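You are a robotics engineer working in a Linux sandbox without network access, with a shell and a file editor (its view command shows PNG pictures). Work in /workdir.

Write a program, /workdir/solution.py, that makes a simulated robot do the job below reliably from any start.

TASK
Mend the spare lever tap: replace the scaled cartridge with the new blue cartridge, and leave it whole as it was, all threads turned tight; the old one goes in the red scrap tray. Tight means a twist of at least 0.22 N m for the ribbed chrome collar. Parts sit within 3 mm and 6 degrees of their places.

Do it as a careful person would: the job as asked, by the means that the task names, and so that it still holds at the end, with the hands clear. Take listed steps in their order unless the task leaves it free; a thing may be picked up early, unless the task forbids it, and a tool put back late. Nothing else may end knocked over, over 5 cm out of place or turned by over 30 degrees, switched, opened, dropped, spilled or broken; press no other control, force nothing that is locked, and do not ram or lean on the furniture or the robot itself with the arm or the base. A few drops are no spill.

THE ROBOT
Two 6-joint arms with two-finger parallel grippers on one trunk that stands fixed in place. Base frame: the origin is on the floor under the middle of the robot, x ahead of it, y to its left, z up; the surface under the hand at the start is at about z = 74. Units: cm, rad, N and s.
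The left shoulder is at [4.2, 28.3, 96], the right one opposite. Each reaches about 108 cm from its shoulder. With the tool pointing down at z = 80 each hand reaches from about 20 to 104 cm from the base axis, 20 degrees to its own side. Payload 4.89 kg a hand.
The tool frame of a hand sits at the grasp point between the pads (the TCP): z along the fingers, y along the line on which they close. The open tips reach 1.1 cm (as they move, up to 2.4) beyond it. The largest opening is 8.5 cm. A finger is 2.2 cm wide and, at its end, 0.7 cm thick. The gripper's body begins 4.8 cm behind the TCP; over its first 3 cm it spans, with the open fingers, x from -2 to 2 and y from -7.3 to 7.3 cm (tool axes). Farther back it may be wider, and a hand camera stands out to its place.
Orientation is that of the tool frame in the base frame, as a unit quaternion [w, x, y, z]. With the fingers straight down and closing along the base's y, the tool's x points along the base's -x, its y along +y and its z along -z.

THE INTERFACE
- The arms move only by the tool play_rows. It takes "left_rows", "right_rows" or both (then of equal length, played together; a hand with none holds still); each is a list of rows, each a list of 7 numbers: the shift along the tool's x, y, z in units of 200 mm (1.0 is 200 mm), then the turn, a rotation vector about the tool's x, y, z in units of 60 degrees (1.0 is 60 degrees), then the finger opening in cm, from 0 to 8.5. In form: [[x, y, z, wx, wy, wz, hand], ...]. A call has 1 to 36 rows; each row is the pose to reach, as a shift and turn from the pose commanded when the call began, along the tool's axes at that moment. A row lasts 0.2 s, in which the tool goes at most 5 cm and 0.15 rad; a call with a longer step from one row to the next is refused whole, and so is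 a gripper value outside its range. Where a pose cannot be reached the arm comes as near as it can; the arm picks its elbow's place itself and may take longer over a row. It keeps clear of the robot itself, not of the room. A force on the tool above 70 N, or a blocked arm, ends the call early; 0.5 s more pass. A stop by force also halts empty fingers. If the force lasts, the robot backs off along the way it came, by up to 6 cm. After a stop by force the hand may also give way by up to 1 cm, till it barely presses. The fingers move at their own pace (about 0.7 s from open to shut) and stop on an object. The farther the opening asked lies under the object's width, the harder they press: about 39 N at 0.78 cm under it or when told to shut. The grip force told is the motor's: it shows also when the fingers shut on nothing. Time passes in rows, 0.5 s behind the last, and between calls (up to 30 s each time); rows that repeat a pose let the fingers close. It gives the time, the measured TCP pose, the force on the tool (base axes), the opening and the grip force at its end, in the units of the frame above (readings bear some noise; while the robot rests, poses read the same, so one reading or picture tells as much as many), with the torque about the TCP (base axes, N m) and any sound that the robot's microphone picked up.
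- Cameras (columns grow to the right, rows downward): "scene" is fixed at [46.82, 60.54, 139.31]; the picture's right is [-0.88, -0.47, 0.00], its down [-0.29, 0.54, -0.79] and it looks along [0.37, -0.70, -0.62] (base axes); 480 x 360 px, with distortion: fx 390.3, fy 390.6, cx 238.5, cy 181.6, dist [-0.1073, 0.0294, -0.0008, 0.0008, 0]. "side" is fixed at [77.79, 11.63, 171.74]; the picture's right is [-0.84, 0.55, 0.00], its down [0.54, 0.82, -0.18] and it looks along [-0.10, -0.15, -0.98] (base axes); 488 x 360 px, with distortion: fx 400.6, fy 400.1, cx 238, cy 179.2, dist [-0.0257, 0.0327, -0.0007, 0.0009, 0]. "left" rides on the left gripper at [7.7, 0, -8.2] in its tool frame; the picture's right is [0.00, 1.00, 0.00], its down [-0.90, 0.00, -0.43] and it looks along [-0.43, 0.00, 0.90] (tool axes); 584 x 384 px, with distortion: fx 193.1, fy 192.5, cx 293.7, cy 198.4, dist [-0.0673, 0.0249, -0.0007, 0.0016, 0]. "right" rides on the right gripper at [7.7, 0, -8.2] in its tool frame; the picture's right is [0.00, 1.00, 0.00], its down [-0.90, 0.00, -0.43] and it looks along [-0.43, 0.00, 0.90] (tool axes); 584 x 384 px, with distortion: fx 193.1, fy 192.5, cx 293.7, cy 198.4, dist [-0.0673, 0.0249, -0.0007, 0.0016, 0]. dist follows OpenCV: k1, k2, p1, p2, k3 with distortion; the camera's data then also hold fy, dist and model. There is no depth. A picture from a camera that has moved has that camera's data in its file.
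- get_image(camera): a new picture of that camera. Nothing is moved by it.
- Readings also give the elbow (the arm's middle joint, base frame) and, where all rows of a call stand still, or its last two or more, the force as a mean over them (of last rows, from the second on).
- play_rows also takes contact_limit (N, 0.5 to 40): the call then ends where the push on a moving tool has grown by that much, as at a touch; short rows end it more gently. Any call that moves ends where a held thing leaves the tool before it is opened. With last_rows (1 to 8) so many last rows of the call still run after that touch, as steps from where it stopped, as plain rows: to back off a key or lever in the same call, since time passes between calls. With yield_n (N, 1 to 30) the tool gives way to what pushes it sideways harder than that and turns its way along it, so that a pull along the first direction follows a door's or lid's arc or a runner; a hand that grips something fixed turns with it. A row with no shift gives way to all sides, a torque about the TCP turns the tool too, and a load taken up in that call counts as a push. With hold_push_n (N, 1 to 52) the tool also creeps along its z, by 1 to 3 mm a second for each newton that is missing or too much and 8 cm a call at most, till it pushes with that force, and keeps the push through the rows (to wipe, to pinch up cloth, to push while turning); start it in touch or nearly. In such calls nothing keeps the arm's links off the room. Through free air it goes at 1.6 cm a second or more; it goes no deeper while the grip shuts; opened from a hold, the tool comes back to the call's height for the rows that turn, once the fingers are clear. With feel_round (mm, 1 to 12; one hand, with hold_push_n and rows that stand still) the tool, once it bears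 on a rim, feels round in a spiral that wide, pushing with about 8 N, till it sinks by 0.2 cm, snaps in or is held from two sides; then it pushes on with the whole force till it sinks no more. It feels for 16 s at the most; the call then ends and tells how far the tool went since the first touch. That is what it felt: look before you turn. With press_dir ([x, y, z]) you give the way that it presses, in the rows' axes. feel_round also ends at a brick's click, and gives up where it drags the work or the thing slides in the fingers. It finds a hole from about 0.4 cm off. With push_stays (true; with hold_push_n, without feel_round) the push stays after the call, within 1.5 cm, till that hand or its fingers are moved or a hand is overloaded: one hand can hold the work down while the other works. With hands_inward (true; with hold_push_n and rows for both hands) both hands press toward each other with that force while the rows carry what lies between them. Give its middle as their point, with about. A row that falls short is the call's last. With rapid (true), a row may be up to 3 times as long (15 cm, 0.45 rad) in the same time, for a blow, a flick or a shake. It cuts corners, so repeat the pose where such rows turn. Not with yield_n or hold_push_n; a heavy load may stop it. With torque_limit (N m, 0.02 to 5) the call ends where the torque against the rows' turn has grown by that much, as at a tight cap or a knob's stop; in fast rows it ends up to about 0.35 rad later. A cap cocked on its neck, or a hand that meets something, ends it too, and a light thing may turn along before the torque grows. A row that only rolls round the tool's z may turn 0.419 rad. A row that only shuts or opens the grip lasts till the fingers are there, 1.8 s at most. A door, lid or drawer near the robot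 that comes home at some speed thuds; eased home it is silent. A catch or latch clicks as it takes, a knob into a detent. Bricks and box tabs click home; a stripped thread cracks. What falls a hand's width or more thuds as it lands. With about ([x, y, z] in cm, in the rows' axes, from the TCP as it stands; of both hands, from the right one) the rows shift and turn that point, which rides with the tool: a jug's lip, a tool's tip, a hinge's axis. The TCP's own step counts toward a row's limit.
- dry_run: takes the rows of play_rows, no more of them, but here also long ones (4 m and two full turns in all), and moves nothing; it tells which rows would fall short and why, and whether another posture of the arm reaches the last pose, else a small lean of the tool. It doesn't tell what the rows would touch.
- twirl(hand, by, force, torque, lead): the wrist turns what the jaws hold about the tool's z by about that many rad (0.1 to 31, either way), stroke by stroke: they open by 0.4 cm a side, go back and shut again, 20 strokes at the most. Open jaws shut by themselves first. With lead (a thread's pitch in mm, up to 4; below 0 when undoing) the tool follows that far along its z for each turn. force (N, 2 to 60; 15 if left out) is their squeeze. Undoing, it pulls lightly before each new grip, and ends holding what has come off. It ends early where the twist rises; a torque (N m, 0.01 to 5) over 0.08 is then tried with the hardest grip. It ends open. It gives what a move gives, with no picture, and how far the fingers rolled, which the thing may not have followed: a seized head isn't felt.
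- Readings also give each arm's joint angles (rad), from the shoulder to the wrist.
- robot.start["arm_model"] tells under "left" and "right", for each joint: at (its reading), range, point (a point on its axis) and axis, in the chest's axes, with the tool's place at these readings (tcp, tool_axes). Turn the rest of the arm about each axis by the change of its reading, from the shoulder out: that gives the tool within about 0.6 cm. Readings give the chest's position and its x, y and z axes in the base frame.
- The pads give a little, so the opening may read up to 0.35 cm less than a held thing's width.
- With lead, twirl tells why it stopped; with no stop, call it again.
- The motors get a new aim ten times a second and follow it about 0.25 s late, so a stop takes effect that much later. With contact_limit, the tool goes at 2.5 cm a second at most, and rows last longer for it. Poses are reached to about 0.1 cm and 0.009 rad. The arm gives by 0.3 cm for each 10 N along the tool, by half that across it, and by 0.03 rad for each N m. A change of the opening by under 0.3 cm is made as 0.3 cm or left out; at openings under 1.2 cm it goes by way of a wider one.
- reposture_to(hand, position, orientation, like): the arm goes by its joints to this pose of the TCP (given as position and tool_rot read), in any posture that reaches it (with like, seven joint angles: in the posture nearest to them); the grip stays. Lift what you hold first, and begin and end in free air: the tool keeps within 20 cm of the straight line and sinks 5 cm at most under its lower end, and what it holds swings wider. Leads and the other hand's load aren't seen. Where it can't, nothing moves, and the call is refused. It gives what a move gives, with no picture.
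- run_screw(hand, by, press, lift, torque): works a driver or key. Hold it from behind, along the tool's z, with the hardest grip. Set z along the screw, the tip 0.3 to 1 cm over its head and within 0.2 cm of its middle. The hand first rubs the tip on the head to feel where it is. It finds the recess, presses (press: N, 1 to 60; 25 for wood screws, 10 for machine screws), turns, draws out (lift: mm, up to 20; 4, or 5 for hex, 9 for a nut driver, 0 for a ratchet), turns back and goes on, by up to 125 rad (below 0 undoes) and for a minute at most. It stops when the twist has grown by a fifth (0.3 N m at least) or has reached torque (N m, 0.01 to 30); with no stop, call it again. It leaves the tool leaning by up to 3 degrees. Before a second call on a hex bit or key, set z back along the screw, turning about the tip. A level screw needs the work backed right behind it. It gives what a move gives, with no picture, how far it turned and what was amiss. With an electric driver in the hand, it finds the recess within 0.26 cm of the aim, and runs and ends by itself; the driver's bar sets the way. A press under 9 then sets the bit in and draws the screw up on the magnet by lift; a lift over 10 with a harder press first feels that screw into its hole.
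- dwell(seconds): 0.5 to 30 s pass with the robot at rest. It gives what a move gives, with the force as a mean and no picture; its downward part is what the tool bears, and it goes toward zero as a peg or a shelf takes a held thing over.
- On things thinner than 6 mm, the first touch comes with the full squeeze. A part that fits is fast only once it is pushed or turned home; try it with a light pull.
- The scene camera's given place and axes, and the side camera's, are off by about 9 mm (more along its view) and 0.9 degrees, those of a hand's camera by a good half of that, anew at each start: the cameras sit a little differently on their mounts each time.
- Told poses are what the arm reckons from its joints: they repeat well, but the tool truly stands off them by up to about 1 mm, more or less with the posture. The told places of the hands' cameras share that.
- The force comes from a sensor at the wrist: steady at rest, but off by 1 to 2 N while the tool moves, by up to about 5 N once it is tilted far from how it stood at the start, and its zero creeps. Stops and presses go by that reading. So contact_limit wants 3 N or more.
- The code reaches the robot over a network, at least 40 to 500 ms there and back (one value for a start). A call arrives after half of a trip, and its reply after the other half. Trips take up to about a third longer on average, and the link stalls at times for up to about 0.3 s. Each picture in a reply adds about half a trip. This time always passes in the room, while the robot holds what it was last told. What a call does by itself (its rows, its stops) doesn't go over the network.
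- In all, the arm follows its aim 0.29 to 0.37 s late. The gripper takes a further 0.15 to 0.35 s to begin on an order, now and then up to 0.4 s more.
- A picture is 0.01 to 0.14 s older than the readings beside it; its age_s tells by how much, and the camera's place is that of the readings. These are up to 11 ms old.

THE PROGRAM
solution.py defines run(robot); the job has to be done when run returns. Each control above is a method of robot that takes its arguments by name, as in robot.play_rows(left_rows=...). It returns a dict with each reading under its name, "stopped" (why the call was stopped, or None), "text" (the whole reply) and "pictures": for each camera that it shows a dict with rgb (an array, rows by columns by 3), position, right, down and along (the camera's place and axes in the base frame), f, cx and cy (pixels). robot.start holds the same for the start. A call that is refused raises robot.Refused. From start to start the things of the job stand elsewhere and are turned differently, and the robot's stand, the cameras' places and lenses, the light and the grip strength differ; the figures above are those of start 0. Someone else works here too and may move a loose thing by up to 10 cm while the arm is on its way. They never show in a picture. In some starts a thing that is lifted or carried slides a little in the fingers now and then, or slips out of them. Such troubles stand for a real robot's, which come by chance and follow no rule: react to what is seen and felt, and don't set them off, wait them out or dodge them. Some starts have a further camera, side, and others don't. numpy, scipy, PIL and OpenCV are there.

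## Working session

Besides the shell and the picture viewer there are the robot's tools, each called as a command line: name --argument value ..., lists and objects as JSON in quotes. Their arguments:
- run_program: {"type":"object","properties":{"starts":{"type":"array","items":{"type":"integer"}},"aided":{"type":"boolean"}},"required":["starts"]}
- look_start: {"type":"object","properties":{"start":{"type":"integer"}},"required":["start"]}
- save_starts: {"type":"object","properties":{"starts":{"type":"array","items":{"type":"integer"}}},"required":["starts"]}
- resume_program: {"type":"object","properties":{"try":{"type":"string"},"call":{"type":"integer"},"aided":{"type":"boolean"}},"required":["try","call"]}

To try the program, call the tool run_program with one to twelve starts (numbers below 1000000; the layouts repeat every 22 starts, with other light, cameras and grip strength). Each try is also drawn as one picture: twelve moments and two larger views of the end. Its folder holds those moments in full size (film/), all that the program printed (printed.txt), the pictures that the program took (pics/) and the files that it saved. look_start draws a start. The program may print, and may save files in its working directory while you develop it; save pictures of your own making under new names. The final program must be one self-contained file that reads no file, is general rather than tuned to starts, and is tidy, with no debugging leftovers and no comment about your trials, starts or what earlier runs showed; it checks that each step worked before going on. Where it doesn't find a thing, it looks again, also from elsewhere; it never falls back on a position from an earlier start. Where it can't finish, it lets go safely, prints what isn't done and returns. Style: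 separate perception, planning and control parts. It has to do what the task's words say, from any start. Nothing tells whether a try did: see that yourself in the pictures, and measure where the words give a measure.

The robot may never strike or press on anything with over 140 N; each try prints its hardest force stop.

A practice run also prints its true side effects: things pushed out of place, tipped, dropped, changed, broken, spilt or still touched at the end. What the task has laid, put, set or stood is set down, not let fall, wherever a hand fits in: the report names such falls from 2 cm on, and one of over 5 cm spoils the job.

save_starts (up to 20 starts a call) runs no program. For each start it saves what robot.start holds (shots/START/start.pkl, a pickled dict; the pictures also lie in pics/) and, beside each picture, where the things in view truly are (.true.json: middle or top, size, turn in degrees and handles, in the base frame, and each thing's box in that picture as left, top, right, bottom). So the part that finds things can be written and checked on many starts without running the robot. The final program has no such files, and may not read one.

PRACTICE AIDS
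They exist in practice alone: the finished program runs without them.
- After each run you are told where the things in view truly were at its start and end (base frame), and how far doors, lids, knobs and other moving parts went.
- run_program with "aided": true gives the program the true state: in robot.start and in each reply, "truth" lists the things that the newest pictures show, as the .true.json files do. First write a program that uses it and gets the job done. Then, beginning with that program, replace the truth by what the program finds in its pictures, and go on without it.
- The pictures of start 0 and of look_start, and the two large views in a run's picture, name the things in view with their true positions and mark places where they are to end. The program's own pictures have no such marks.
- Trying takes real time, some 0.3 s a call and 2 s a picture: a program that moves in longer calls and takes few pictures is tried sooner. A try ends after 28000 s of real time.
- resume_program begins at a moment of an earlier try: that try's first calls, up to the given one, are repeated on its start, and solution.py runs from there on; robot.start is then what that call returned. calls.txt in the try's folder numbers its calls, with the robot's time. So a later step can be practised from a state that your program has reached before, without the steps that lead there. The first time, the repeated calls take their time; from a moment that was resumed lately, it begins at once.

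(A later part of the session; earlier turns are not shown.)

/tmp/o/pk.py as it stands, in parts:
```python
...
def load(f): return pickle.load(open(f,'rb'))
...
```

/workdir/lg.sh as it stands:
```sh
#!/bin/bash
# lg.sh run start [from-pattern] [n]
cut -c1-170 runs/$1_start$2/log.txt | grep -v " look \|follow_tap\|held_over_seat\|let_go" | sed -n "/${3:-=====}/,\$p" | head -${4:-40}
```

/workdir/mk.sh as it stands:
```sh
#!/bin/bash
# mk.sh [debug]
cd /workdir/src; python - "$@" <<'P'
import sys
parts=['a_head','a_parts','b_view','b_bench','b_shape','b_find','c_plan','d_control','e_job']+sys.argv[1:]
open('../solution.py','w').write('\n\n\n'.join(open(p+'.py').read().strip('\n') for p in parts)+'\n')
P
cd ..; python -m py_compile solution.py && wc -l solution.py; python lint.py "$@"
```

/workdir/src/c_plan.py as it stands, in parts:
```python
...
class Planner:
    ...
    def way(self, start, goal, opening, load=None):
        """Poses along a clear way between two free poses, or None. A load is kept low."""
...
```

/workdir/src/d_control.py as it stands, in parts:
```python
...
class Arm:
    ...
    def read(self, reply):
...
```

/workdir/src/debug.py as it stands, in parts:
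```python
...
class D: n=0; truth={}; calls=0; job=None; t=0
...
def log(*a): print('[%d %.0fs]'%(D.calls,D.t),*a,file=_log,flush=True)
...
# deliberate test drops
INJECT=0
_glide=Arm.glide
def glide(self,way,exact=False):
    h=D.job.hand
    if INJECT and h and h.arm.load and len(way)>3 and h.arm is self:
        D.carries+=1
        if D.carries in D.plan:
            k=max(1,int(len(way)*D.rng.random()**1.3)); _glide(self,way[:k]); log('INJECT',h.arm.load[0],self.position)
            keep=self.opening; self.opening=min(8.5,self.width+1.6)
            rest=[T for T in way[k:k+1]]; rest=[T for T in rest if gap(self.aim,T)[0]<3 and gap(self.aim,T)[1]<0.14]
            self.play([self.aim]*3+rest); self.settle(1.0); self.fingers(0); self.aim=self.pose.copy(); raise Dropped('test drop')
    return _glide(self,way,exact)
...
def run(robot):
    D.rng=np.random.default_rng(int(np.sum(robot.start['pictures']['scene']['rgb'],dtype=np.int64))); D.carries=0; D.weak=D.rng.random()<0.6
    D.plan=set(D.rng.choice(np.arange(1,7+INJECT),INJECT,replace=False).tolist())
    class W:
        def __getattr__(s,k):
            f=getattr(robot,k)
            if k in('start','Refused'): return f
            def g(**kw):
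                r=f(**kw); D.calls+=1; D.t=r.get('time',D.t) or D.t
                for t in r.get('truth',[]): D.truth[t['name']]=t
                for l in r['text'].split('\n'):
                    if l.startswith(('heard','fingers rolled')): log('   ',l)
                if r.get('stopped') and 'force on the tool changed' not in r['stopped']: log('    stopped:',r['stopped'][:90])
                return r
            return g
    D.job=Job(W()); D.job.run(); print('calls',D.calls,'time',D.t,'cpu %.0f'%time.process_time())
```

resume_program --try "032_start55" --call 86 --aided true

```text
start 55: the program ran to its end; ended at 499 s after 168 calls; force stops 0; side effects: none; picture: runs/033_start55/film.png
truly, at the start (base frame, cm): new blue cartridge middle [88.5, -21.5, 78.3], turned -17.0 degrees; ribbed chrome collar middle [81.5, -4.0, 84.1], turned -90.0 degrees; chrome tap lever middle [78.1, -4.0, 87.7], turned -90.0 degrees; scrap tray top [81.5, 15.0, 75.5], turned -90.0 degrees; red scrap tray middle [81.5, 15.0, 76.2], turned -90.0 degrees
truly, at the end (base frame, cm): new blue cartridge middle [81.5, -4.0, 84.4], turned -92.0 degrees; ribbed chrome collar middle [81.5, -4.0, 84.1], turned -70.0 degrees; chrome tap lever middle [78.2, -4.0, 87.7], turned -91.0 degrees; scaled cartridge middle [81.4, 15.1, 77.3], turned -70.0 degrees; scrap tray top [81.5, 15.0, 75.5], turned -90.0 degrees
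calls 168 time 499.1 cpu 19
```

```bash
cd /workdir; python - <<'P'
s=open('src/debug.py').read()
a=s.index("    if INJECT and h and h.arm.load and len(way)>3"); b=s.index("            keep=self.opening")
s=s[:a]+'''    if INJECT and h and h.arm.load and len(way)>3 and h.arm is self:
        ds=np.array([np.linalg.norm((T@h.arm.load[1])[:2,3]-h.bench.tap[:2,3]) for T in way])
        D.carries+=int(ds.min()<1.5)
        if ds.min()<1.5 and D.carries in D.plan:
            k=1+int(np.argmin(np.abs(ds-D.rng.random()*2.2)+0.01*D.rng.random(len(way)))); _glide(self,way[:k]); log('INJECT',h.arm.load[0],self.position); k=len(way)
'''+s[b:]
s=s.replace("INJECT=0","INJECT=2").replace("D.weak=D.rng.random()<0.6","D.weak=False")
s=s.replace("np.arange(1,7+INJECT)","np.arange(1,6+INJECT)")
open('src/debug.py','w').write(s)
P
cp -r src old/src_033; ./mk.sh debug
```

```text
2578 solution.py
unused local look keep
unused local glide keep
unused local __getattr__ s
```

run_program --starts '[66,67,68,69,70,71,72,73,74,75,76,77]' --aided true

```text
start 66: the program ran to its end; ended at 895 s after 365 calls; force stops 0; side effects: none; picture: runs/034_start66/film.png
truly, at the start (base frame, cm): new blue cartridge middle [78.9, -18.8, 78.3], turned -91.0 degrees; ribbed chrome collar middle [76.5, 1.0, 84.1], turned -90.0 degrees; chrome tap lever middle [73.2, 1.0, 87.7], turned -90.0 degrees; scrap tray top [76.5, 20.0, 75.5], turned -90.0 degrees; spare lever tap middle [73.5, 1.0, 79.3], turned -90.0 degrees; red scrap tray middle [76.5, 20.0, 76.2], turned -90.0 degrees
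truly, at the end (base frame, cm): new blue cartridge middle [76.5, 1.0, 84.4], turned -92.0 degrees; ribbed chrome collar middle [76.5, 1.0, 84.1], turned 65.0 degrees; chrome tap lever middle [73.1, 1.0, 87.7], turned -90.0 degrees; scaled cartridge middle [75.9, 20.3, 78.7], turned -99.0 degrees; scrap tray top [76.5, 20.2, 75.5], turned -90.0 degrees
unscrew the collar: test drop
fit the lever: test drop
Done: the new cartridge is fitted, the tap is whole and the old cartridge is in the tray.
calls 365 time 894.8 cpu 134

start 67: the program ran to its end; ended at 946 s after 411 calls; force stops 0; side effects: none; picture: runs/034_start67/film.png
truly, at the start (base frame, cm): new blue cartridge middle [82.1, -28.2, 78.3], turned -110.0 degrees; ribbed chrome collar middle [76.5, -9.0, 84.1], turned -90.0 degrees; chrome tap lever middle [73.1, -9.0, 87.7], turned -90.0 degrees; scrap tray top [76.5, 10.0, 75.5], turned -90.0 degrees; red scrap tray middle [76.5, 10.0, 76.2], turned -90.0 degrees
truly, at the end (base frame, cm): new blue cartridge middle [76.5, -9.0, 84.4], turned -90.0 degrees; ribbed chrome collar middle [76.5, -9.0, 84.1], turned -14.0 degrees; chrome tap lever middle [73.2, -9.0, 87.7], turned -90.0 degrees; scaled cartridge middle [75.9, 9.9, 78.7], turned -81.0 degrees; scrap tray top [76.5, 10.0, 75.5], turned -90.0 degrees
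take the lever off: the lever slipped out of the jaws
unscrew the collar: test drop
fit the new cartridge: test drop
Done: the new cartridge is fitted, the tap is whole and the old cartridge is in the tray.
calls 411 time 946.0 cpu 111

start 68: the program ran to its end; ended at 725 s after 308 calls; force stops 0; side effects: none; picture: runs/034_start68/film.png
truly, at the start (base frame, cm): new blue cartridge middle [90.8, -4.4, 78.3], turned 31.0 degrees; ribbed chrome collar middle [81.5, 6.0, 84.1], turned -90.0 degrees; chrome tap lever middle [78.2, 6.0, 87.7], turned -90.0 degrees; scrap tray top [81.5, 25.0, 75.5], turned -90.0 degrees; spare lever tap middle [78.5, 6.0, 79.3], turned -90.0 degrees
truly, at the end (base frame, cm): new blue cartridge middle [81.5, 6.0, 84.4], turned -90.0 degrees; ribbed chrome collar middle [81.4, 6.0, 84.1], turned -100.0 degrees; chrome tap lever middle [78.1, 5.9, 87.7], turned -89.0 degrees; scaled cartridge middle [81.1, 24.8, 78.7], turned -67.0 degrees; scrap tray top [81.5, 25.0, 75.5], turned -90.0 degrees
put the old cartridge in the scrap tray: test drop
put the old cartridge in the scrap tray: the old cartridge did not come up
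screw the collar on tight: test drop
Done: the new cartridge is fitted, the tap is whole and the old cartridge is in the tray.
calls 308 time 724.6 cpu 58

start 69: the program ran to its end; ended at 572 s after 273 calls; force stops 0; side effects: none; picture: runs/034_start69/film.png
truly, at the start (base frame, cm): new blue cartridge middle [85.8, -4.6, 78.3], turned -21.0 degrees; ribbed chrome collar middle [86.5, 6.0, 84.1], turned -90.0 degrees; chrome tap lever middle [83.2, 6.0, 87.7], turned -90.0 degrees; scrap tray top [86.5, 25.0, 75.5], turned -90.0 degrees
truly, at the end (base frame, cm): new blue cartridge middle [86.6, 6.0, 84.4], turned -91.0 degrees; ribbed chrome collar middle [86.6, 6.0, 84.1], turned -169.0 degrees; chrome tap lever middle [83.2, 6.0, 87.7], turned -90.0 degrees; scaled cartridge middle [85.8, 25.1, 78.7], turned -100.0 degrees; scrap tray top [86.5, 25.0, 75.5], turned -90.0 degrees
unscrew the collar: test drop
screw the collar on tight: test drop
Done: the new cartridge is fitted, the tap is whole and the old cartridge is in the tray.
calls 273 time 571.7 cpu 40

start 70: the program ran to its end; ended at 786 s after 375 calls; force stops 0; side effects: none; picture: runs/034_start70/film.png
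truly, at the start (base frame, cm): new blue cartridge middle [91.6, -16.7, 78.3], turned -39.0 degrees; ribbed chrome collar middle [86.5, -4.0, 84.1], turned -90.0 degrees; chrome tap lever middle [83.1, -4.0, 87.7], turned -90.0 degrees; scrap tray top [86.5, 15.0, 75.5], turned -90.0 degrees
truly, at the end (base frame, cm): new blue cartridge middle [86.5, -4.0, 84.4], turned -92.0 degrees; ribbed chrome collar middle [86.5, -4.0, 84.1], turned -133.0 degrees; chrome tap lever middle [83.2, -4.0, 87.7], turned -90.0 degrees; scaled cartridge middle [86.0, 14.9, 78.7], turned -80.0 degrees; scrap tray top [86.5, 15.0, 75.5], turned -90.0 degrees
fit the new cartridge: test drop
fit the new cartridge: test drop
Done: the new cartridge is fitted, the tap is whole and the old cartridge is in the tray.
calls 375 time 786.0 cpu 76

start 71: the program ran to its end; ended at 784 s after 313 calls; force stops 0; side effects: none; picture: runs/034_start71/film.png
truly, at the start (base frame, cm): new blue cartridge middle [79.6, -15.9, 78.3], turned 178.0 degrees; ribbed chrome collar middle [76.5, 1.0, 84.1], turned -90.0 degrees; chrome tap lever middle [73.2, 1.0, 87.7], turned -90.0 degrees; scrap tray top [76.5, 20.0, 75.5], turned -90.0 degrees; red scrap tray middle [76.5, 20.0, 76.2], turned -90.0 degrees; spare lever tap middle [73.5, 1.0, 79.3], turned -90.0 degrees; lever tap work board middle [78.5, 1.0, 75.1], turned -90.0 degrees
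truly, at the end (base frame, cm): new blue cartridge middle [76.5, 1.0, 84.4], turned -90.0 degrees; ribbed chrome collar middle [76.5, 1.0, 84.1], turned -29.0 degrees; chrome tap lever middle [73.1, 1.0, 87.7], turned -90.0 degrees; scaled cartridge middle [76.5, 20.3, 77.3], turned -110.0 degrees; scrap tray top [76.5, 20.0, 75.5], turned -90.0 degrees
unscrew the collar: test drop
put the old cartridge in the scrap tray: test drop
screw the collar on tight: the collar was not where it had been
Done: the new cartridge is fitted, the tap is whole and the old cartridge is in the tray.
calls 313 time 783.5 cpu 69

start 72: the program ran to its end; ended at 798 s after 348 calls; force stops 0; side effects: none; picture: runs/034_start72/film.png
truly, at the start (base frame, cm): new blue cartridge middle [95.1, -12.5, 78.3], turned -127.0 degrees; ribbed chrome collar middle [86.5, -4.0, 84.1], turned -90.0 degrees; chrome tap lever middle [83.1, -4.0, 87.7], turned -90.0 degrees; scrap tray top [86.5, 15.0, 75.5], turned -90.0 degrees; spare lever tap middle [83.5, -4.0, 79.3], turned -90.0 degrees
truly, at the end (base frame, cm): new blue cartridge middle [86.5, -4.0, 84.4], turned -91.0 degrees; ribbed chrome collar middle [86.5, -4.0, 84.1], turned 47.0 degrees; chrome tap lever middle [83.1, -4.0, 87.7], turned -90.0 degrees; scaled cartridge middle [85.9, 14.9, 78.7], turned -79.0 degrees; scrap tray top [86.5, 15.0, 75.5], turned -90.0 degrees
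unscrew the collar: test drop
fit the new cartridge: test drop
fit the new cartridge: the new cartridge did not go on straight
Done: the new cartridge is fitted, the tap is whole and the old cartridge is in the tray.
calls 348 time 797.6 cpu 50

start 73: the program ran to its end; ended at 674 s after 326 calls; force stops 0; side effects: none; picture: runs/034_start73/film.png
truly, at the start (base frame, cm): new blue cartridge middle [92.3, -27.7, 78.3], turned -95.0 degrees; ribbed chrome collar middle [86.5, -9.0, 84.1], turned -90.0 degrees; chrome tap lever middle [83.1, -9.0, 87.7], turned -90.0 degrees; scrap tray top [86.5, 10.0, 75.5], turned -90.0 degrees; spare lever tap middle [83.5, -9.0, 79.3], turned -90.0 degrees; lever tap work board middle [88.5, -9.0, 75.1], turned -90.0 degrees
truly, at the end (base frame, cm): new blue cartridge middle [86.5, -9.0, 84.4], turned -92.0 degrees; ribbed chrome collar middle [86.5, -9.0, 84.1], turned -102.0 degrees; chrome tap lever middle [83.1, -9.0, 87.7], turned -90.0 degrees; scaled cartridge middle [86.1, 9.9, 78.7], turned -81.0 degrees; scrap tray top [86.5, 10.0, 75.5], turned -90.0 degrees
unscrew the collar: test drop
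unscrew the collar: the collar was not where it had been
Done: the new cartridge is fitted, the tap is whole and the old cartridge is in the tray.
calls 326 time 673.5 cpu 70

start 74: the program ran to its end; ended at 702 s after 316 calls; force stops 0; side effects: none; picture: runs/034_start74/film.png
truly, at the start (base frame, cm): new blue cartridge middle [90.1, -11.6, 78.3], turned 2.0 degrees; ribbed chrome collar middle [81.5, -9.0, 84.1], turned -90.0 degrees; chrome tap lever middle [78.1, -9.0, 87.7], turned -90.0 degrees; scrap tray top [81.5, 10.0, 75.5], turned -90.0 degrees
truly, at the end (base frame, cm): new blue cartridge middle [81.4, -9.0, 84.4], turned -90.0 degrees; ribbed chrome collar middle [81.4, -9.0, 84.1], turned -104.0 degrees; chrome tap lever middle [78.1, -9.0, 87.7], turned -90.0 degrees; scaled cartridge middle [81.1, 9.9, 78.7], turned -81.0 degrees; scrap tray top [81.5, 10.0, 75.5], turned -90.0 degrees
fit the lever: the lever was not where it had been
fit the lever: test drop
Done: the new cartridge is fitted, the tap is whole and the old cartridge is in the tray.
calls 316 time 702.1 cpu 87

start 75: the program ran to its end; ended at 973 s after 365 calls; force stops 0; side effects: none; picture: runs/034_start75/film.png
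truly, at the start (base frame, cm): new blue cartridge middle [96.3, -7.9, 78.3], turned 30.0 degrees; ribbed chrome collar middle [86.5, -4.0, 84.1], turned -90.0 degrees; chrome tap lever middle [83.1, -4.0, 87.7], turned -90.0 degrees; scrap tray top [86.5, 15.0, 75.5], turned -90.0 degrees; spare lever tap middle [83.5, -4.0, 79.3], turned -90.0 degrees
truly, at the end (base frame, cm): new blue cartridge middle [86.5, -4.0, 84.4], turned -90.0 degrees; ribbed chrome collar middle [86.5, -4.0, 84.1], turned -18.0 degrees; chrome tap lever middle [83.1, -4.0, 87.7], turned -90.0 degrees; scaled cartridge middle [85.8, 14.9, 78.7], turned -80.0 degrees; scrap tray top [86.5, 15.0, 75.5], turned -90.0 degrees
take the lever off: test drop
take the lever off: the lever was not where it had been
screw the collar on tight: the collar was not where it had been
fit the lever: the lever is held in a way that does not reach the tap
Done: the new cartridge is fitted, the tap is whole and the old cartridge is in the tray.
calls 365 time 972.8 cpu 144

start 76: the program ran to its end; ended at 908 s after 386 calls; force stops 0; side effects: none; picture: runs/034_start76/film.png
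truly, at the start (base frame, cm): new blue cartridge middle [86.3, -5.1, 78.3], turned 30.0 degrees; ribbed chrome collar middle [76.5, 1.0, 84.1], turned -90.0 degrees; chrome tap lever middle [73.2, 1.0, 87.7], turned -90.0 degrees; scrap tray top [76.5, 20.0, 75.5], turned -90.0 degrees; red scrap tray middle [76.5, 20.0, 76.2], turned -90.0 degrees; spare lever tap middle [73.5, 1.0, 79.3], turned -90.0 degrees; lever tap work board middle [78.5, 1.0, 75.1], turned -90.0 degrees
truly, at the end (base frame, cm): new blue cartridge middle [76.5, 0.9, 84.4], turned -90.0 degrees; ribbed chrome collar middle [76.5, 0.9, 84.1], turned -84.0 degrees; chrome tap lever middle [73.1, 0.9, 87.7], turned -90.0 degrees; scaled cartridge middle [76.1, 20.0, 78.7], turned -93.0 degrees; scrap tray top [76.5, 20.0, 75.5], turned -90.0 degrees
put the old cartridge in the scrap tray: test drop
put the old cartridge in the scrap tray: the old cartridge did not come up
put the old cartridge in the scrap tray: the old cartridge did not come up
fit the lever: test drop
Done: the new cartridge is fitted, the tap is whole and the old cartridge is in the tray.
calls 386 time 907.7 cpu 95

start 77: the program ran to its end; ended at 758 s after 359 calls; force stops 0; side effects: none; picture: runs/034_start77/film.png
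truly, at the start (base frame, cm): new blue cartridge middle [88.5, -21.5, 78.3], turned -17.0 degrees; ribbed chrome collar middle [81.5, -4.0, 84.1], turned -90.0 degrees; chrome tap lever middle [78.1, -4.0, 87.7], turned -90.0 degrees; scrap tray top [81.5, 15.0, 75.5], turned -90.0 degrees; red scrap tray middle [81.5, 15.0, 76.2], turned -90.0 degrees
truly, at the end (base frame, cm): new blue cartridge middle [81.5, -4.0, 84.4], turned -90.0 degrees; ribbed chrome collar middle [81.5, -4.0, 84.1], turned -78.0 degrees; chrome tap lever middle [78.2, -4.0, 87.7], turned -90.0 degrees; scaled cartridge middle [80.9, 14.9, 78.7], turned -81.0 degrees; scrap tray top [81.5, 15.0, 75.5], turned -90.0 degrees
fit the new cartridge: test drop
fit the new cartridge: the new cartridge slipped out of the jaws
fit the new cartridge: test drop
Done: the new cartridge is fitted, the tap is whole and the old cartridge is in the tray.
calls 359 time 758.2 cpu 67
```

```bash
cd /workdir; ./lg.sh 034 76 "INJECT old" 36; echo; ./lg.sh 034 68 "INJECT old" 22; echo; ./lg.sh 034 72 "INJECT new" 44; echo; ./lg.sh 034 75 "===== fit the lever" 30
```

```text
[90 203s] INJECT old cartridge [76.3   1.83 89.75]
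[93 209s] !!!!! Dropped test drop ['scrap_old', 'go', 'glide'] [76.28  1.81 89.71]
[101 227s] find_on_tap old cartridge -> ([76.1   1.24 83.14] y168.9 t28.1, 0.547) ERR [-0.16 -0.03  0.03] tilt 28 yaw -195.0 8.2s
[101 227s] ===== put the old cartridge in the scrap tray
[101 227s] fitting_grasp old cartridge -> [77.19 -0.28 86.64] y-54.4 t171.9  2.2s
[104 245s] follow_part old cartridge -> ([76.15  1.25 83.12] y168.8 t28.5, 0.590) ERR [-0.12 -0.04  0.  ] tilt 28 yaw -195.0 
[109 255s] touch 6 -> False | at [77.2  -0.28 86.61] w5.66 F[ 0.  -0.1 -0.3] 
[111 259s] grip old cartridge -> None | at [77.28 -0.22 86.62] w3.46 F[2.  1.  0.3] 
[111 259s] take old cartridge -> None | at [77.28 -0.22 86.62] w3.46 F[2.  1.  0.3] 
[112 260s] touch 14 -> True | at [77.3  -0.21 86.7 ] w3.46 F[-0.2  0.9 -0.3] 
[114 265s] !!!!! Trouble the old cartridge did not come up ['scrap_old', 'fetch', 'pick', 'lift'] [77.59 -0.88 91.08]
[121 282s] find_on_tap old cartridge -> ([76.13  1.2  83.21] y169.4 t28.1, 0.585) ERR [-0.14 -0.06 -0.  ] tilt 28 yaw -195.0 8.1s
[121 282s] ===== put the old cartridge in the scrap tray
[121 282s] fitting_grasp old cartridge -> [77.22 -0.32 86.71] y125.6 t171.9  2.1s
[124 297s] follow_part old cartridge -> ([76.25  1.18 83.19] y168.7 t27.2, 0.570) ERR [-0.09 -0.09  0.01] tilt 28 yaw -195.0 
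[129 307s] touch 6 -> False | at [77.25 -0.34 86.67] w5.74 F[ 0.  -0.2 -0.1] 
[131 310s] grip old cartridge -> None | at [77.27 -0.34 86.7 ] w3.46 F[ 0.4 -0.1  0.7] 
[131 310s] take old cartridge -> None | at [77.27 -0.34 86.7 ] w3.46 F[ 0.4 -0.1  0.7] 
[132 312s] touch 14 -> True | at [77.29 -0.34 86.75] w3.46 F[ 0.1 -0.1  0.3] 
[134 316s] !!!!! Trouble the old cartridge did not come up ['scrap_old', 'fetch', 'pick', 'lift'] [77.49 -0.77 91.22]
[141 336s] find_on_tap old cartridge -> ([76.12  1.21 83.17] y168.0 t29.0, 0.567) ERR [-0.18 -0.03  0.04] tilt 29 yaw -196.0 8.3s
[141 336s] ===== put the old cartridge in the scrap tray
[141 336s] fitting_grasp old cartridge -> [77.16 -0.4  86.64] y-166.8 t164.9  2.0s
[144 353s] follow_part old cartridge -> ([76.08  1.26 83.17] y169.8 t30.4, 0.504) ERR [-0.19 -0.04 -0.  ] tilt 29 yaw -196.0 
[149 363s] touch 6 -> False | at [77.19 -0.41 86.59] w5.74 F[-0.7  0.3  0.6] 
[151 366s] grip old cartridge -> None | at [77.21 -0.34 86.65] w3.46 F[0.7 2.5 1.4] 
[151 366s] take old cartridge -> None | at [77.21 -0.34 86.65] w3.46 F[0.7 2.5 1.4] 
[152 369s] touch 14 -> False | at [77.24 -0.44 88.65] w3.46 F[-0.7  0.1  0.4] 
[153 369s] find_held old cartridge -> ([76.1   1.14 85.15] y170.7 t30.1, 0.549) ERR [-0.15 -0.12 -0.01] tilt 29 yaw -196.0 
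[155 374s] find_held old cartridge -> ([76.38 19.89 78.44] y179.9 t0.3, 0.654) ERR [-0.12 -0.1  -0.01] tilt 1 yaw -182.0 
[155 374s] find_tray -> [76.28 19.94 75.1 ] y0.2 t0.0  
[157 377s] find_held old cartridge -> ([76.38 19.9  76.94] y179.8 t0.2, 0.642) ERR [-0.02 -0.09 -0.01] tilt 1 yaw -182.0 
[159 382s] touch 3.500 -> True | at [76.38 19.97 79.78] w3.46 F[ 0.2 -0.2  0.8] 
[162 386s] follow_part old cartridge -> ([76.42 19.86 75.52] y177.1 t5.8, 0.559) ERR [ 0.01 -0.14 -0.15] tilt 7 yaw -183.0 
[162 386s] ===== fit the new cartridge
[162 386s] fitting_grasp new cartridge -> [86.38 -5.29 79.02] y56.6 t165.3  

[87 199s] INJECT old cartridge [81.41  7.01 89.85]
[90 205s] !!!!! Dropped test drop ['scrap_old', 'go', 'glide'] [81.39  7.   89.88]
[98 223s] find_on_tap old cartridge -> ([81.12  6.27 83.05] y165.8 t23.5, 0.585) ERR [-0.17  0.07 -0.05] tilt 22 yaw -197.0 8.2s
[98 223s] ===== put the old cartridge in the scrap tray
[98 223s] fitting_grasp old cartridge -> [82.18  5.1  86.69] y-48.1 t176.5  2.1s
[101 242s] follow_part old cartridge -> ([81.26  6.28 83.02] y166.5 t23.1, 0.603) ERR [-0.08  0.06 -0.07] tilt 22 yaw -197.0 
[108 254s] touch 6 -> False | at [82.19  5.12 86.69] w5.74 F[-0.3  0.4  0.6] 
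[110 258s] grip old cartridge -> None | at [82.23  5.15 86.72] w3.46 F[2.6 1.  0.7] 
[110 258s] take old cartridge -> None | at [82.23  5.15 86.72] w3.46 F[2.6 1.  0.7] 
[111 260s] touch 14 -> True | at [82.18  5.08 86.87] w3.46 F[ 1.  -0.1  0.7] 
[113 264s] !!!!! Trouble the old cartridge did not come up ['scrap_old', 'fetch', 'pick', 'lift'] [82.26  4.93 91.27]
[120 280s] find_on_tap old cartridge -> ([81.14  6.33 83.03] y167.4 t24.5, 0.595) ERR [-0.13  0.1   0.01] tilt 24 yaw -195.0 8.9s
[120 280s] ===== put the old cartridge in the scrap tray
[120 280s] fitting_grasp old cartridge -> [82.1   4.99 86.65] y125.7 t175.5  2.0s
[123 296s] follow_part old cartridge -> ([81.18  6.27 83.03] y168.0 t23.8, 0.644) ERR [-0.11  0.06  0.02] tilt 24 yaw -195.0 
[128 306s] touch 6 -> False | at [82.06  4.98 86.66] w5.74 F[-0.2  0.5  0.5] 
[130 310s] grip old cartridge -> None | at [82.16  5.04 86.74] w3.46 F[2.1 2.  2. ] 
[130 310s] take old cartridge -> None | at [82.16  5.04 86.74] w3.46 F[2.1 2.  2. ] 
[131 312s] touch 14 -> False | at [82.05  4.95 88.76] w3.46 F[-0.1 -0.2 -0.7] 
[132 312s] find_held old cartridge -> ([81.09  6.16 85.02] y167.3 t23.9, 0.670) ERR [-0.11  0.05  0.01] tilt 24 yaw -195.0 
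[134 318s] find_held old cartridge -> ([81.33 25.06 78.56] y-160.4 t0.3, 0.635) ERR [-0.05  0.05 -0.09] tilt 0 yaw -160.0 
[134 318s] find_tray -> [81.4  24.99 75.1 ] y-178.8 t0.0  

[137 316s] INJECT new cartridge [86.53 -4.05 88.58]
[141 323s] !!!!! Dropped test drop ['fit_new', 'start_new', 'hold_over_tap', 'go', 'glide'] [86.55 -4.09 88.6 ]
[143 328s] touch 14 -> False | at [86.53 -4.07 92.45] w3.44 F[ 0.   0.3 -1.1] 
[146 337s] touch 3.500 -> True | at [ 78.94 -15.98  80.82] w3.44 F[-0.6  0.   1.4] 
[156 357s] find_loose new cartridge -> ([ 78.83 -15.91  75.26] y162.2 t7.5, 0.693) ERR [-0.05 -0.07 -0.02] tilt 7 yaw -200.0 1.3s
[162 378s] find_loose new cartridge -> ([ 78.84 -15.91  75.3 ] y159.2 t7.5, 0.737) ERR [-0.03 -0.07  0.03] tilt 7 yaw -200.0 2.0s
[162 378s] ===== fit the new cartridge
[162 378s] fitting_grasp new cartridge -> [ 78.38 -15.74  79.04] y-71.7 t174.7  
[165 387s] follow_part new cartridge -> ([ 78.8  -15.95  75.32] y159.8 t7.5, 0.812) ERR [-0.07 -0.1   0.05] tilt 7 yaw -200.0 
[171 398s] touch 6 -> False | at [ 78.36 -15.78  79.03] w5.73 F[-0.2  0.   0.4] 
[173 402s] grip new cartridge -> None | at [ 78.37 -15.77  79.04] w3.47 F[-0.2  0.1  0.1] 
[173 402s] take new cartridge -> None | at [ 78.37 -15.77  79.04] w3.47 F[-0.2  0.1  0.1] 
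[174 403s] touch 14 -> False | at [ 78.39 -15.79  80.25] w3.47 F[-0.1  0.3 -0.5] 
[175 403s] find_held new cartridge -> ([ 78.77 -15.95  76.53] y159.6 t7.5, 0.732) ERR [-0.01 -0.02 -0.05] tilt 8 yaw -200.0 
[177 408s] find_held new cartridge -> ([86.52 -4.07 84.89] y79.8 t0.2, 0.693) ERR [0.01 0.04 0.04] tilt 0 yaw 80.0 
[180 416s] touch 4 -> True | at [86.51 -4.12 87.1 ] w3.47 F[-0.5 -0.5  1.2] 
[181 417s] !!!!! Trouble the new cartridge did not go on straight ['fit_new', 'start_new'] [86.57 -4.11 88.8 ]
[183 422s] touch 14 -> False | at [86.54 -4.12 92.37] w3.47 F[-0.2 -0.3 -0.2] 
[186 432s] touch 3.500 -> True | at [ 79.03 -16.    79.18] w3.47 F[-0.3 -0.1  1.3] 
[196 452s] find_loose new cartridge -> ([ 79.04 -15.95  75.28] y77.8 t7.7, 0.738) ERR [ 0.   -0.05 -0.  ] tilt 8 yaw 80.0 1.2s
[202 470s] find_loose new cartridge -> ([ 79.04 -15.93  75.3 ] y78.8 t7.4, 0.794) ERR [-0.   -0.04  0.02] tilt 8 yaw 80.0 2.1s
[202 470s] ===== fit the new cartridge
[202 470s] fitting_grasp new cartridge -> [ 79.11 -15.44  79.11] y-39.5 t174.9  
[205 479s] follow_part new cartridge -> ([ 79.   -15.92  75.33] y79.1 t7.3, 0.817) ERR [-0.04 -0.04  0.06] tilt 8 yaw 80.0 
[209 487s] touch 6 -> False | at [ 78.98 -15.42  79.12] w5.73 F[ 0.3 -0.2  0.1] 
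[211 490s] grip new cartridge -> None | at [ 78.98 -15.42  79.16] w3.47 F[ 0.3 -0.2  0.8] 
[211 490s] take new cartridge -> None | at [ 78.98 -15.42  79.16] w3.47 F[ 0.3 -0.2  0.8] 
[212 492s] touch 14 -> False | at [ 78.96 -15.43  80.36] w3.47 F[ 0.   0.3 -1.1] 
[213 492s] find_held new cartridge -> ([ 78.88 -15.87  76.52] y79.7 t7.5, 0.682) ERR [-0.07 -0.07  0.04] tilt 8 yaw 80.0 
[215 497s] find_held new cartridge -> ([86.44 -4.06 84.99] y60.0 t0.3, 0.742) ERR [-0.06 -0.05 -0.06] tilt 0 yaw 60.0 
[221 508s] touch 4 -> True | at [86.45 -4.12 86.91] w3.47 F[-0.3  0.3 -2.1] 
[222 510s] touch 18 -> False | at [86.47 -4.09 86.87] w3.47 F[-1.7 -0.8  6.4] 
[227 519s] fit_seated new cartridge -> ([86.47 -4.05 83.23] y59.9 t1.2, 0.775) ERR [-0.09 -0.05  0.27] tilt 0 yaw 59.0 
[227 519s] watch_seated new cartridge -> (1.825, -2.095) | at [86.54 -4.04 92.33] w7.23 F[-0.1  0.   0.4] 
[236 535s] touch 6 -> False | at [86.38 -4.04 87.99] w5.76 F[ 0.2 -0.4  0.6] 
[238 538s] grip new cartridge -> None | at [86.39 -4.03 88.01] w3.47 F[0.6 0.3 1.4] 
[240 547s] press 24 12 -> None | at [86.45 -4.1  86.44] w3.47 F[-1.9 -3.4 22.9] 
[247 559s] fit_seated new cartridge -> ([86.46 -4.03 81.66] y179.1 t0.9, 0.796) ERR [-0.09 -0.04  0.21] tilt 1 yaw -181.0 
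[247 559s] watch_seated new cartridge -> (0.265, -0.015) | at [86.56 -4.05 90.61] w7.23 F[0.5 0.  0.2] 
[254 573s] touch 4 -> True | at [86.47 -4.   90.27] w0.00 F[-0.3  0.   1. ] 
[255 576s] press 35 10 -> None | at [86.36 -4.   90.22] w0.00 F[-7.3 -1.1 35.9] 
[258 580s] push_top new cartridge -> -0.033 | at [86.31 -4.02 92.39] w0.00 F[-0.4  0.1 -0.1] 
[258 580s] ===== screw the collar on tight
[258 580s] fitting_grasp collar -> [ 93.92 -27.03  77.5 ] y-175.6 t179.8  

[302 839s] ===== fit the lever
[302 839s] fitting_grasp lever -> [ 81.24 -29.25  77.56] y-15.4 t179.4  
[305 847s] follow_part lever -> ([ 81.18 -29.12  75.12] y35.2 t0.6, 0.668) ERR [ 0.02 -0.    0.07] tilt 0 yaw 36.0 
[312 861s] touch 6 -> False | at [ 81.16 -29.18  77.6 ] w6.41 F[-0.2 -0.2  0.7] 
[314 865s] grip lever -> None | at [ 81.16 -29.19  77.62] w4.15 F[-0.4 -0.1  0.7] 
[314 865s] take lever -> None | at [ 81.16 -29.19  77.62] w4.15 F[-0.4 -0.1  0.7] 
[315 867s] touch 14 -> False | at [ 81.11 -29.2   78.7 ] w4.15 F[-0.1  0.3 -0.9] 
[316 867s] find_held lever -> ([ 81.11 -29.15  76.34] y35.2 t1.2, 0.692) ERR [-0.02 -0.02  0.03] tilt 0 yaw 35.0 
[316 867s] parking lever -> [ 85.99 -30.04  77.46] y-136.5 t178.7  
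[318 870s] find_held lever -> ([ 86.   -29.99  76.62] y50.4 t0.5, 0.663) ERR [ 0.03 -0.02  0.1 ] tilt 2 yaw 50.0 
[320 877s] touch 3.500 -> True | at [ 85.97 -30.06  77.67] w4.15 F[0.2 0.  1.2] 
[323 881s] follow_part lever -> ([ 85.99 -29.97  75.1 ] y49.3 t0.3, 0.631) ERR [-0.03 -0.04  0.07] tilt 0 yaw 49.0 
[323 881s] !!!!! Trouble the lever is held in a way that does not reach the tap ['fit_lever', 'start_lever', 'hold_over_tap'] [ 85.91 -30.18  82.13]
[323 881s] ===== fit the lever
[323 881s] fitting_grasp lever -> [ 85.98 -29.98  77.55] y-163.0 t179.7  
[326 885s] follow_part lever -> ([ 86.05 -29.99  75.11] y49.5 t0.5, 0.673) ERR [ 0.01 -0.05  0.08] tilt 0 yaw 49.0 
[330 894s] touch 6 -> False | at [ 86.01 -30.01  77.52] w6.31 F[-0.1  0.   0.5] 
[332 899s] grip lever -> None | at [ 85.99 -29.99  77.59] w4.15 F[-0.2  0.1  0.9] 
[332 899s] take lever -> None | at [ 85.99 -29.99  77.59] w4.15 F[-0.2  0.1  0.9] 
[333 901s] touch 14 -> False | at [ 85.99 -30.    78.73] w4.15 F[-0.2  0.  -1.2] 
[334 901s] find_held lever -> ([ 85.99 -30.03  76.39] y49.4 t0.9, 0.683) ERR [-0.02  0.04  0.09] tilt 1 yaw 49.0 
[336 908s] find_held lever -> ([86.47 -3.94 88.8 ] y-179.6 t0.2, 0.641) ERR [ 0.01  0.05 -0.06] tilt 0 yaw -180.0 
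[338 911s] find_held lever -> ([86.5  -3.95 89.03] y-179.6 t0.2, 0.637) ERR [ 0.05  0.03 -0.13] tilt 0 yaw -180.0 
[344 924s] touch 4 -> False | at [86.54 -4.07 88.75] w4.15 F[-0.4  0.5  2.2] 
[345 927s] press 12 8 -> None | at [86.55 -4.06 88.74] w4.15 F[ 0.6  0.6 13.2] 
[346 930s]     heard: snap
[346 930s] press 36 10 -> None | at [86.55 -4.01 88.44] w4.15 F[-3.1 -1.3 35.6] 
[352 940s] tug 6 -> True | at [86.57 -4.01 88.44] w4.15 F[-2.7 -1.6 -3.5] 
[357 949s] fit_seated lever -> ([86.52 -3.98 86.14] y-179.4 t0.6, 0.648) ERR [ 0.08 -0.01  0.02] tilt 0 yaw -180.0 
[357 949s] watch_seated lever -> (-0.009, 0.011) | at [86.55 -3.99 93.2 ] w7.25 F[-0.1  0.1  0.5] 
```

```bash
cd /workdir; grep -h "held_over_seat new" runs/02[5-8]_start*/log.txt runs/03*/log.txt | awk '{print $7}' | sort -n | tr '\n' ' '; echo; grep -l "new cartridge did not go on" runs/02[5-9]_start*/printed.txt runs/03*/printed.txt; grep -h "held_over_seat collar" runs/02[5-8]_start*/log.txt runs/03*/log.txt | awk '$6<3{print $6}' | sort -n | tr '\n' ' '; echo;  grep -h "held_over_seat lever" runs/02[5-8]_start*/log.txt runs/03*/log.txt | awk '$6<2{print $6}' | sort -n | tr '\n' ' '; echo; cat runs/02[5-9]_start*/printed.txt runs/03*/printed.txt | grep -v "^calls\|^Done" | sed 's/\[.*//; s/[0-9.]* cm/N/g' | sort | uniq -c | sort -rn
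```

```text
1.096 1.315 1.326 1.355 1.390 1.396 1.406 1.413 1.421 1.429 1.442 1.445 1.464 1.480 1.501 1.502 1.503 1.518 1.536 1.543 1.547 1.557 1.565 1.569 1.569 1.576 1.577 1.587 1.608 1.614 1.618 1.626 1.628 1.631 1.634 1.642 1.644 1.645 1.656 1.665 1.678 1.679 1.681 1.690 1.699 1.701 1.716 1.721 1.730 1.756 1.782 1.816 1.822 1.829 1.835 1.837 1.853 1.888 1.928 1.928 2.000 2.000 2.026 2.026 2.171 2.171 2.184 2.184 2.193 2.193 2.194 2.194 2.759 2.759 
runs/025_start39/printed.txt
runs/029_start119/printed.txt
runs/034_start72/printed.txt
0.420 0.428 0.438 0.446 0.450 0.450 0.455 0.455 0.455 0.458 0.460 0.460 0.461 0.465 0.467 0.468 0.469 0.469 0.471 0.473 0.474 0.474 0.475 0.477 0.481 0.481 0.483 0.486 0.487 0.488 0.488 0.490 0.492 0.492 0.496 0.500 0.500 0.501 0.501 0.502 0.510 0.511 0.515 0.518 0.518 0.529 0.529 0.531 0.532 0.532 0.535 0.536 0.550 0.551 0.552 0.681 
0.003 0.014 0.018 0.030 0.031 0.032 0.034 0.046 0.048 0.056 0.056 0.057 0.057 0.058 0.060 0.062 0.064 0.068 0.068 0.070 0.071 0.072 0.077 0.078 0.078 0.079 0.080 0.080 0.081 0.081 0.082 0.084 0.086 0.086 0.087 0.090 0.093 0.096 0.105 0.106 0.106 0.107 0.107 0.111 0.112 0.116 0.116 0.117 0.123 0.124 0.124 0.125 0.130 0.137 0.139 0.165 0.167 0.268 
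     14 unscrew the collar: test drop
     11 fit the new cartridge: test drop
      9 screw the collar on tight: test drop
      9 fit the new cartridge: the new cartridge did not go on straight
      8 screw the collar on tight: the collar was not where it had been
      7 unscrew the collar: the collar is nowhere to be seen
      7 take the lever off: the left hand did not get to 
      7 put the old cartridge in the scrap tray: test drop
      6 screw the collar on tight: the collar is nowhere to be seen
      6 put the old cartridge in the scrap tray: the old cartridge is nowhere to be seen
      6 fit the lever: test drop
      5 collar: the collar is nowhere to be seen
      4 take the lever off: the lever slipped out of the jaws
      4 fit the new cartridge: the new cartridge slipped out of the jaws
      4 fit the lever: the lever was not where it had been
      4 fit the lever: the lever slipped out of the jaws
      4 collar: the collar was not where it had been
      3 unscrew the collar: the collar slipped out of the jaws
      3 take the lever off: test drop
      3 screw the collar on tight: the collar slipped out of the jaws
      3 put the old cartridge in the scrap tray: the old cartridge did not come up
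      2 fit the lever: the lever is held in a way that does not reach the tap
      1 unscrew the collar: the collar was not where it had been
      1 take the lever off: the lever was not where it had been
      1 screw the collar on tight: the right hand met something on its way to 
      1 screw the collar on tight: the fingers met something on their way in
      1 screw the collar on tight: the collar lies where it cannot be gripped
      1 put the old cartridge in the scrap tray: the old cartridge was not where it had been
      1 lever: the lever was not where it had been
      1 fit the new cartridge: the tap was not where it had been
      1 fit the new cartridge: the right hand met something on its way to 
      1 fit the lever: the lever does not sit in the jaws as it should
      1 find: the collar is nowhere to be seen
      1 True
      1 Not done: unscrew the collar; put the old cartridge in the scrap tray; fit the new cartridge; screw the collar on tight; fit the lever; check the result
      1 Not done: take the lever off; unscrew the collar; put the old cartridge in the scrap tray; fit the new cartridge; screw the collar on tight; fit the lever; check the result
      1 Not done: screw the collar on tight; fit the lever; check the result
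      1 Not done: put the old cartridge in the scrap tray; fit the new cartridge; screw the collar on tight; fit the lever; check the result
      1 Not done: fit the new cartridge; screw the collar on tight; fit the lever; check the result
      1 False
```

```bash
cd /workdir; sed -i 's/^INJECT=2/INJECT=0/' src/debug.py; ./mk.sh; diff old/solution_029.py solution.py; awk 'length>120' solution.py | wc -l; grep -n "open(\|pickle\|truth\|INJECT\|time\.sleep" solution.py; cp solution.py old/solution_035.py
```

```text
2491 solution.py
135a136
> LABEL = (11.6, -30.1, 0.0), (13.1, -20.9, 0.02)
847c848
< LIKELY, SURE, CERTAIN = 0.34, 0.38, 0.52
---
> LIKELY, SURE, CLEAR, CERTAIN = 0.34, 0.38, 0.46, 0.52
941a943,966
> def tumbled(name, middle, count=100):
>     """Poses of a round part about a middle, with its axis spread evenly over all directions."""
>     return [pose(middle, 2.4 * k * UP) @ turn(y=np.arccos(1 - (2 * k + 1) / count)) @ shift(z=-MIDDLE[name][2])
>             for k in range(count)]
> 
> 
> def perches(name):
>     """Rough poses, in the frame of its seat, in which a part may sit, hang or lean on the tap's top."""
>     upright = [shift(z=rise) for rise in (0.3, 1.9, 3.5)]
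>     if name != LEVER:
>         return upright + tumbled(name, (0, 0, 2.4)) + tumbled(name, (0, 0, 3.8))
>     hanging = [pose((0.6, 0, 0.9), (0, pitch, 0)) for pitch in (0.3, 0.6, 0.9, 1.2)]
>     return [turn(z=yaw) @ perch for perch in upright + hanging for yaw in np.arange(24) * np.pi / 12]
> 
> 
> def is_possible(name, T, bench):
>     """Whether a pose keeps a part out of the tap's body, but for its bore."""
>     x, y, z = apply(inverse(bench.tap) @ T, SHAPES[name].patches).T
>     radius = np.hypot(x, y)
>     in_floor = (radius < 1.9) & (z < SEAT[OLD] - 0.3)
>     in_wall = (np.abs(radius - 2.05) < 0.15) & (z < BORE_TOP - 0.3) & (name != COLLAR)
>     return not in_floor.any() and in_wall.mean() < 0.03
> 
> 
943c968
<     """Likeliest pose of a part that sits, hangs or leans on the tap's top, and the share of its outline seen."""
---
>     """Likeliest pose of a part on the tap's top, and the share of its outline seen."""
946,954c971,978
<     solids, fields = bench.solids(("floor", "leaflet", name)), [edge_field(view, 1.2) for view in views]
<     snapped = [found for rise in (0.3, 1.9, 3.5) for yaw in np.arange(24 if name == LEVER else 1) * np.pi / 12
<                for found in snap_to_edges(name, views, fields, bench.seat(name) @ pose(rise * UP, yaw * UP), solids,
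<                                           name != LEVER)]
<     fits = [refine(SHAPES[name], views, T, T, (0.3, 0.3, 0.3, 0.1, 0.1, 0.15), solids)
<             for _, T in sorted(snapped, key=lambda found: -found[0])[:6]]
<     lowest = bench.seat(name)[2, 3] - 0.25
<     T, share = max(((T, share * (T[2, 3] > lowest)) for T, share in fits), key=lambda fit: fit[1])
<     return fit_spin(SHAPES[name], views, T, solids) if name in (OLD, NEW) else (T, share)
---
>     shape, seat, solids = SHAPES[name], bench.seat(name), bench.solids(("floor", "leaflet", name))
>     fields = [edge_field(view, 1.2) for view in views]
>     snapped = [snap_to_edges(name, views, fields, seat @ T, solids, False)[0] for T in perches(name)]
>     starts = [T for _, T in sorted(snapped, key=lambda found: -found[0]) if is_possible(name, raised(T, 0.4), bench)]
>     fits = [refine(shape, views, T, T, (0.3, 0.3, 0.3, 0.1, 0.1, 0.15), solids) for T in starts[:10]]
>     fits = [(T, share) for T, share in fits if T[2, 3] > seat[2, 3] - 0.25 and is_possible(name, T, bench)]
>     T, share = max(fits, key=lambda fit: fit[1], default=(None, 0.0))
>     return fit_spin(shape, views, T, solids) if fits and name in (OLD, NEW) else (T, share)
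984c1008
<     unknown = view.hidden > 0
---
>     unknown = (view.hidden > 0) | view.cover(Solid(bench.board, *LABEL).corners(0.15))
1116,1121d1139
< def tumbled(name, middle, count=100):
<     """Poses of a round part about a middle, with its axis spread evenly over all directions."""
<     return [pose(middle, 2.4 * k * UP) @ turn(y=np.arccos(1 - (2 * k + 1) / count)) @ shift(z=-MIDDLE[name][2])
<             for k in range(count)]
< 
< 
1131c1149,1150
<                 for is_flat, (T, share) in enumerate(settle_on(name, views, bench, start))]
---
>                 for is_flat, (T, share) in enumerate(settle_on(name, views, bench, start))
>                 if is_possible(name, T, bench)]
1168a1188,1189
>     LINK_RADII = np.array([6.5] * 6 + [7.3] * 4)
> 
1189c1210
<         """Spare reach, wrist roll, heading of the arm and its joints' places for an array of poses."""
---
>         """Spare reach, wrist roll, heading of the arm and points along its links for an array of poses."""
1211c1232,1235
<         return dict(spare=spare, roll=roll, heading=heading, outer=outer, inner=inner, end=end, elbow=elbow)
---
>         forearm = [end + s * (elbow - end) for s in (0, 0.25, 0.5, 0.75)]
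>         upper_arm = [elbow + s * (self.shoulder - elbow) + side * self.offset * across
>                      for s in (0, 0.12) for side in (0, 1)]
>         return dict(spare=spare, roll=roll, heading=heading, links=np.stack([outer, inner, *forearm, *upper_arm], 1))
1350c1374,1377
<     """Finds poses and ways for one arm that are within reach and clear of the bench."""
---
>     """Finds poses and ways for one arm that are within reach and clear of the bench.
> 
>     A grasp costs more each time it has been tried, so that a new try goes another way.
>     """
1356c1383
<         self.failed = []
---
>         self.tried = []
1362,1364c1389
<         state, solids = self.kin.solve(poses), self.bench.solids(without)
<         links = np.stack([state["outer"], state["inner"],
<                           *(state["end"] + s * (state["elbow"] - state["end"]) for s in (0, 0.25, 0.5, 0.75))], 1)
---
>         links, solids = self.kin.solve(poses)["links"], self.bench.solids(without)
1366c1391
<                           np.min([solid.distance(links).min(1) for solid in solids], 0) - 6.5)
---
>                           np.min([(solid.distance(links) - self.kin.LINK_RADII).min(1) for solid in solids], 0))
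1417c1442
<         for T in self.failed:
---
>         for T in self.tried:
1851c1876
<         T, share = None, 0.0
---
>         T, share, sweeps = None, 0.0, self.sweeps(near)
1856,1859c1881,1885
<         if share < CERTAIN:
<             finds = (self.search(name, *sweep) for sweep in self.sweeps(near))
<             T = next((find for find in finds if find is not None), T if share > LIKELY else None)
<         if T is None:
---
>         for enough in [CERTAIN, CLEAR] + [SURE] * 6:
>             if share > enough:
>                 break
>             T, share = max((T, share), self.search(name, *next(sweeps)), key=lambda find: find[1])
>         if share < LIKELY:
1865,1866c1891,1892
<         """Search pictures for a part, and make sure of it from close by; returns its pose or None."""
<         T, share = find_loose(name, views, self.bench, target, reach) if views else (None, 0)
---
>         """Search pictures for a part, and make sure of it from close by; returns its pose and the share seen."""
>         T, share = find_loose(name, views, self.bench, target, reach) if views else (None, 0.0)
1868c1894
<             return None
---
>             return None, 0.0
1875,1876c1901
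<         T, share = find_loose(name, close + views[:2], self.bench, place, 6, True)
<         return T if share > SURE else None
---
>         return find_loose(name, close + views[:2], self.bench, place, 6, True)
1937d1961
<         self.planner.failed.append(tool)
1947a1972
>         self.planner.tried.append(tool)
1962d1986
<             self.planner.failed.append(arm.pose)
0
```

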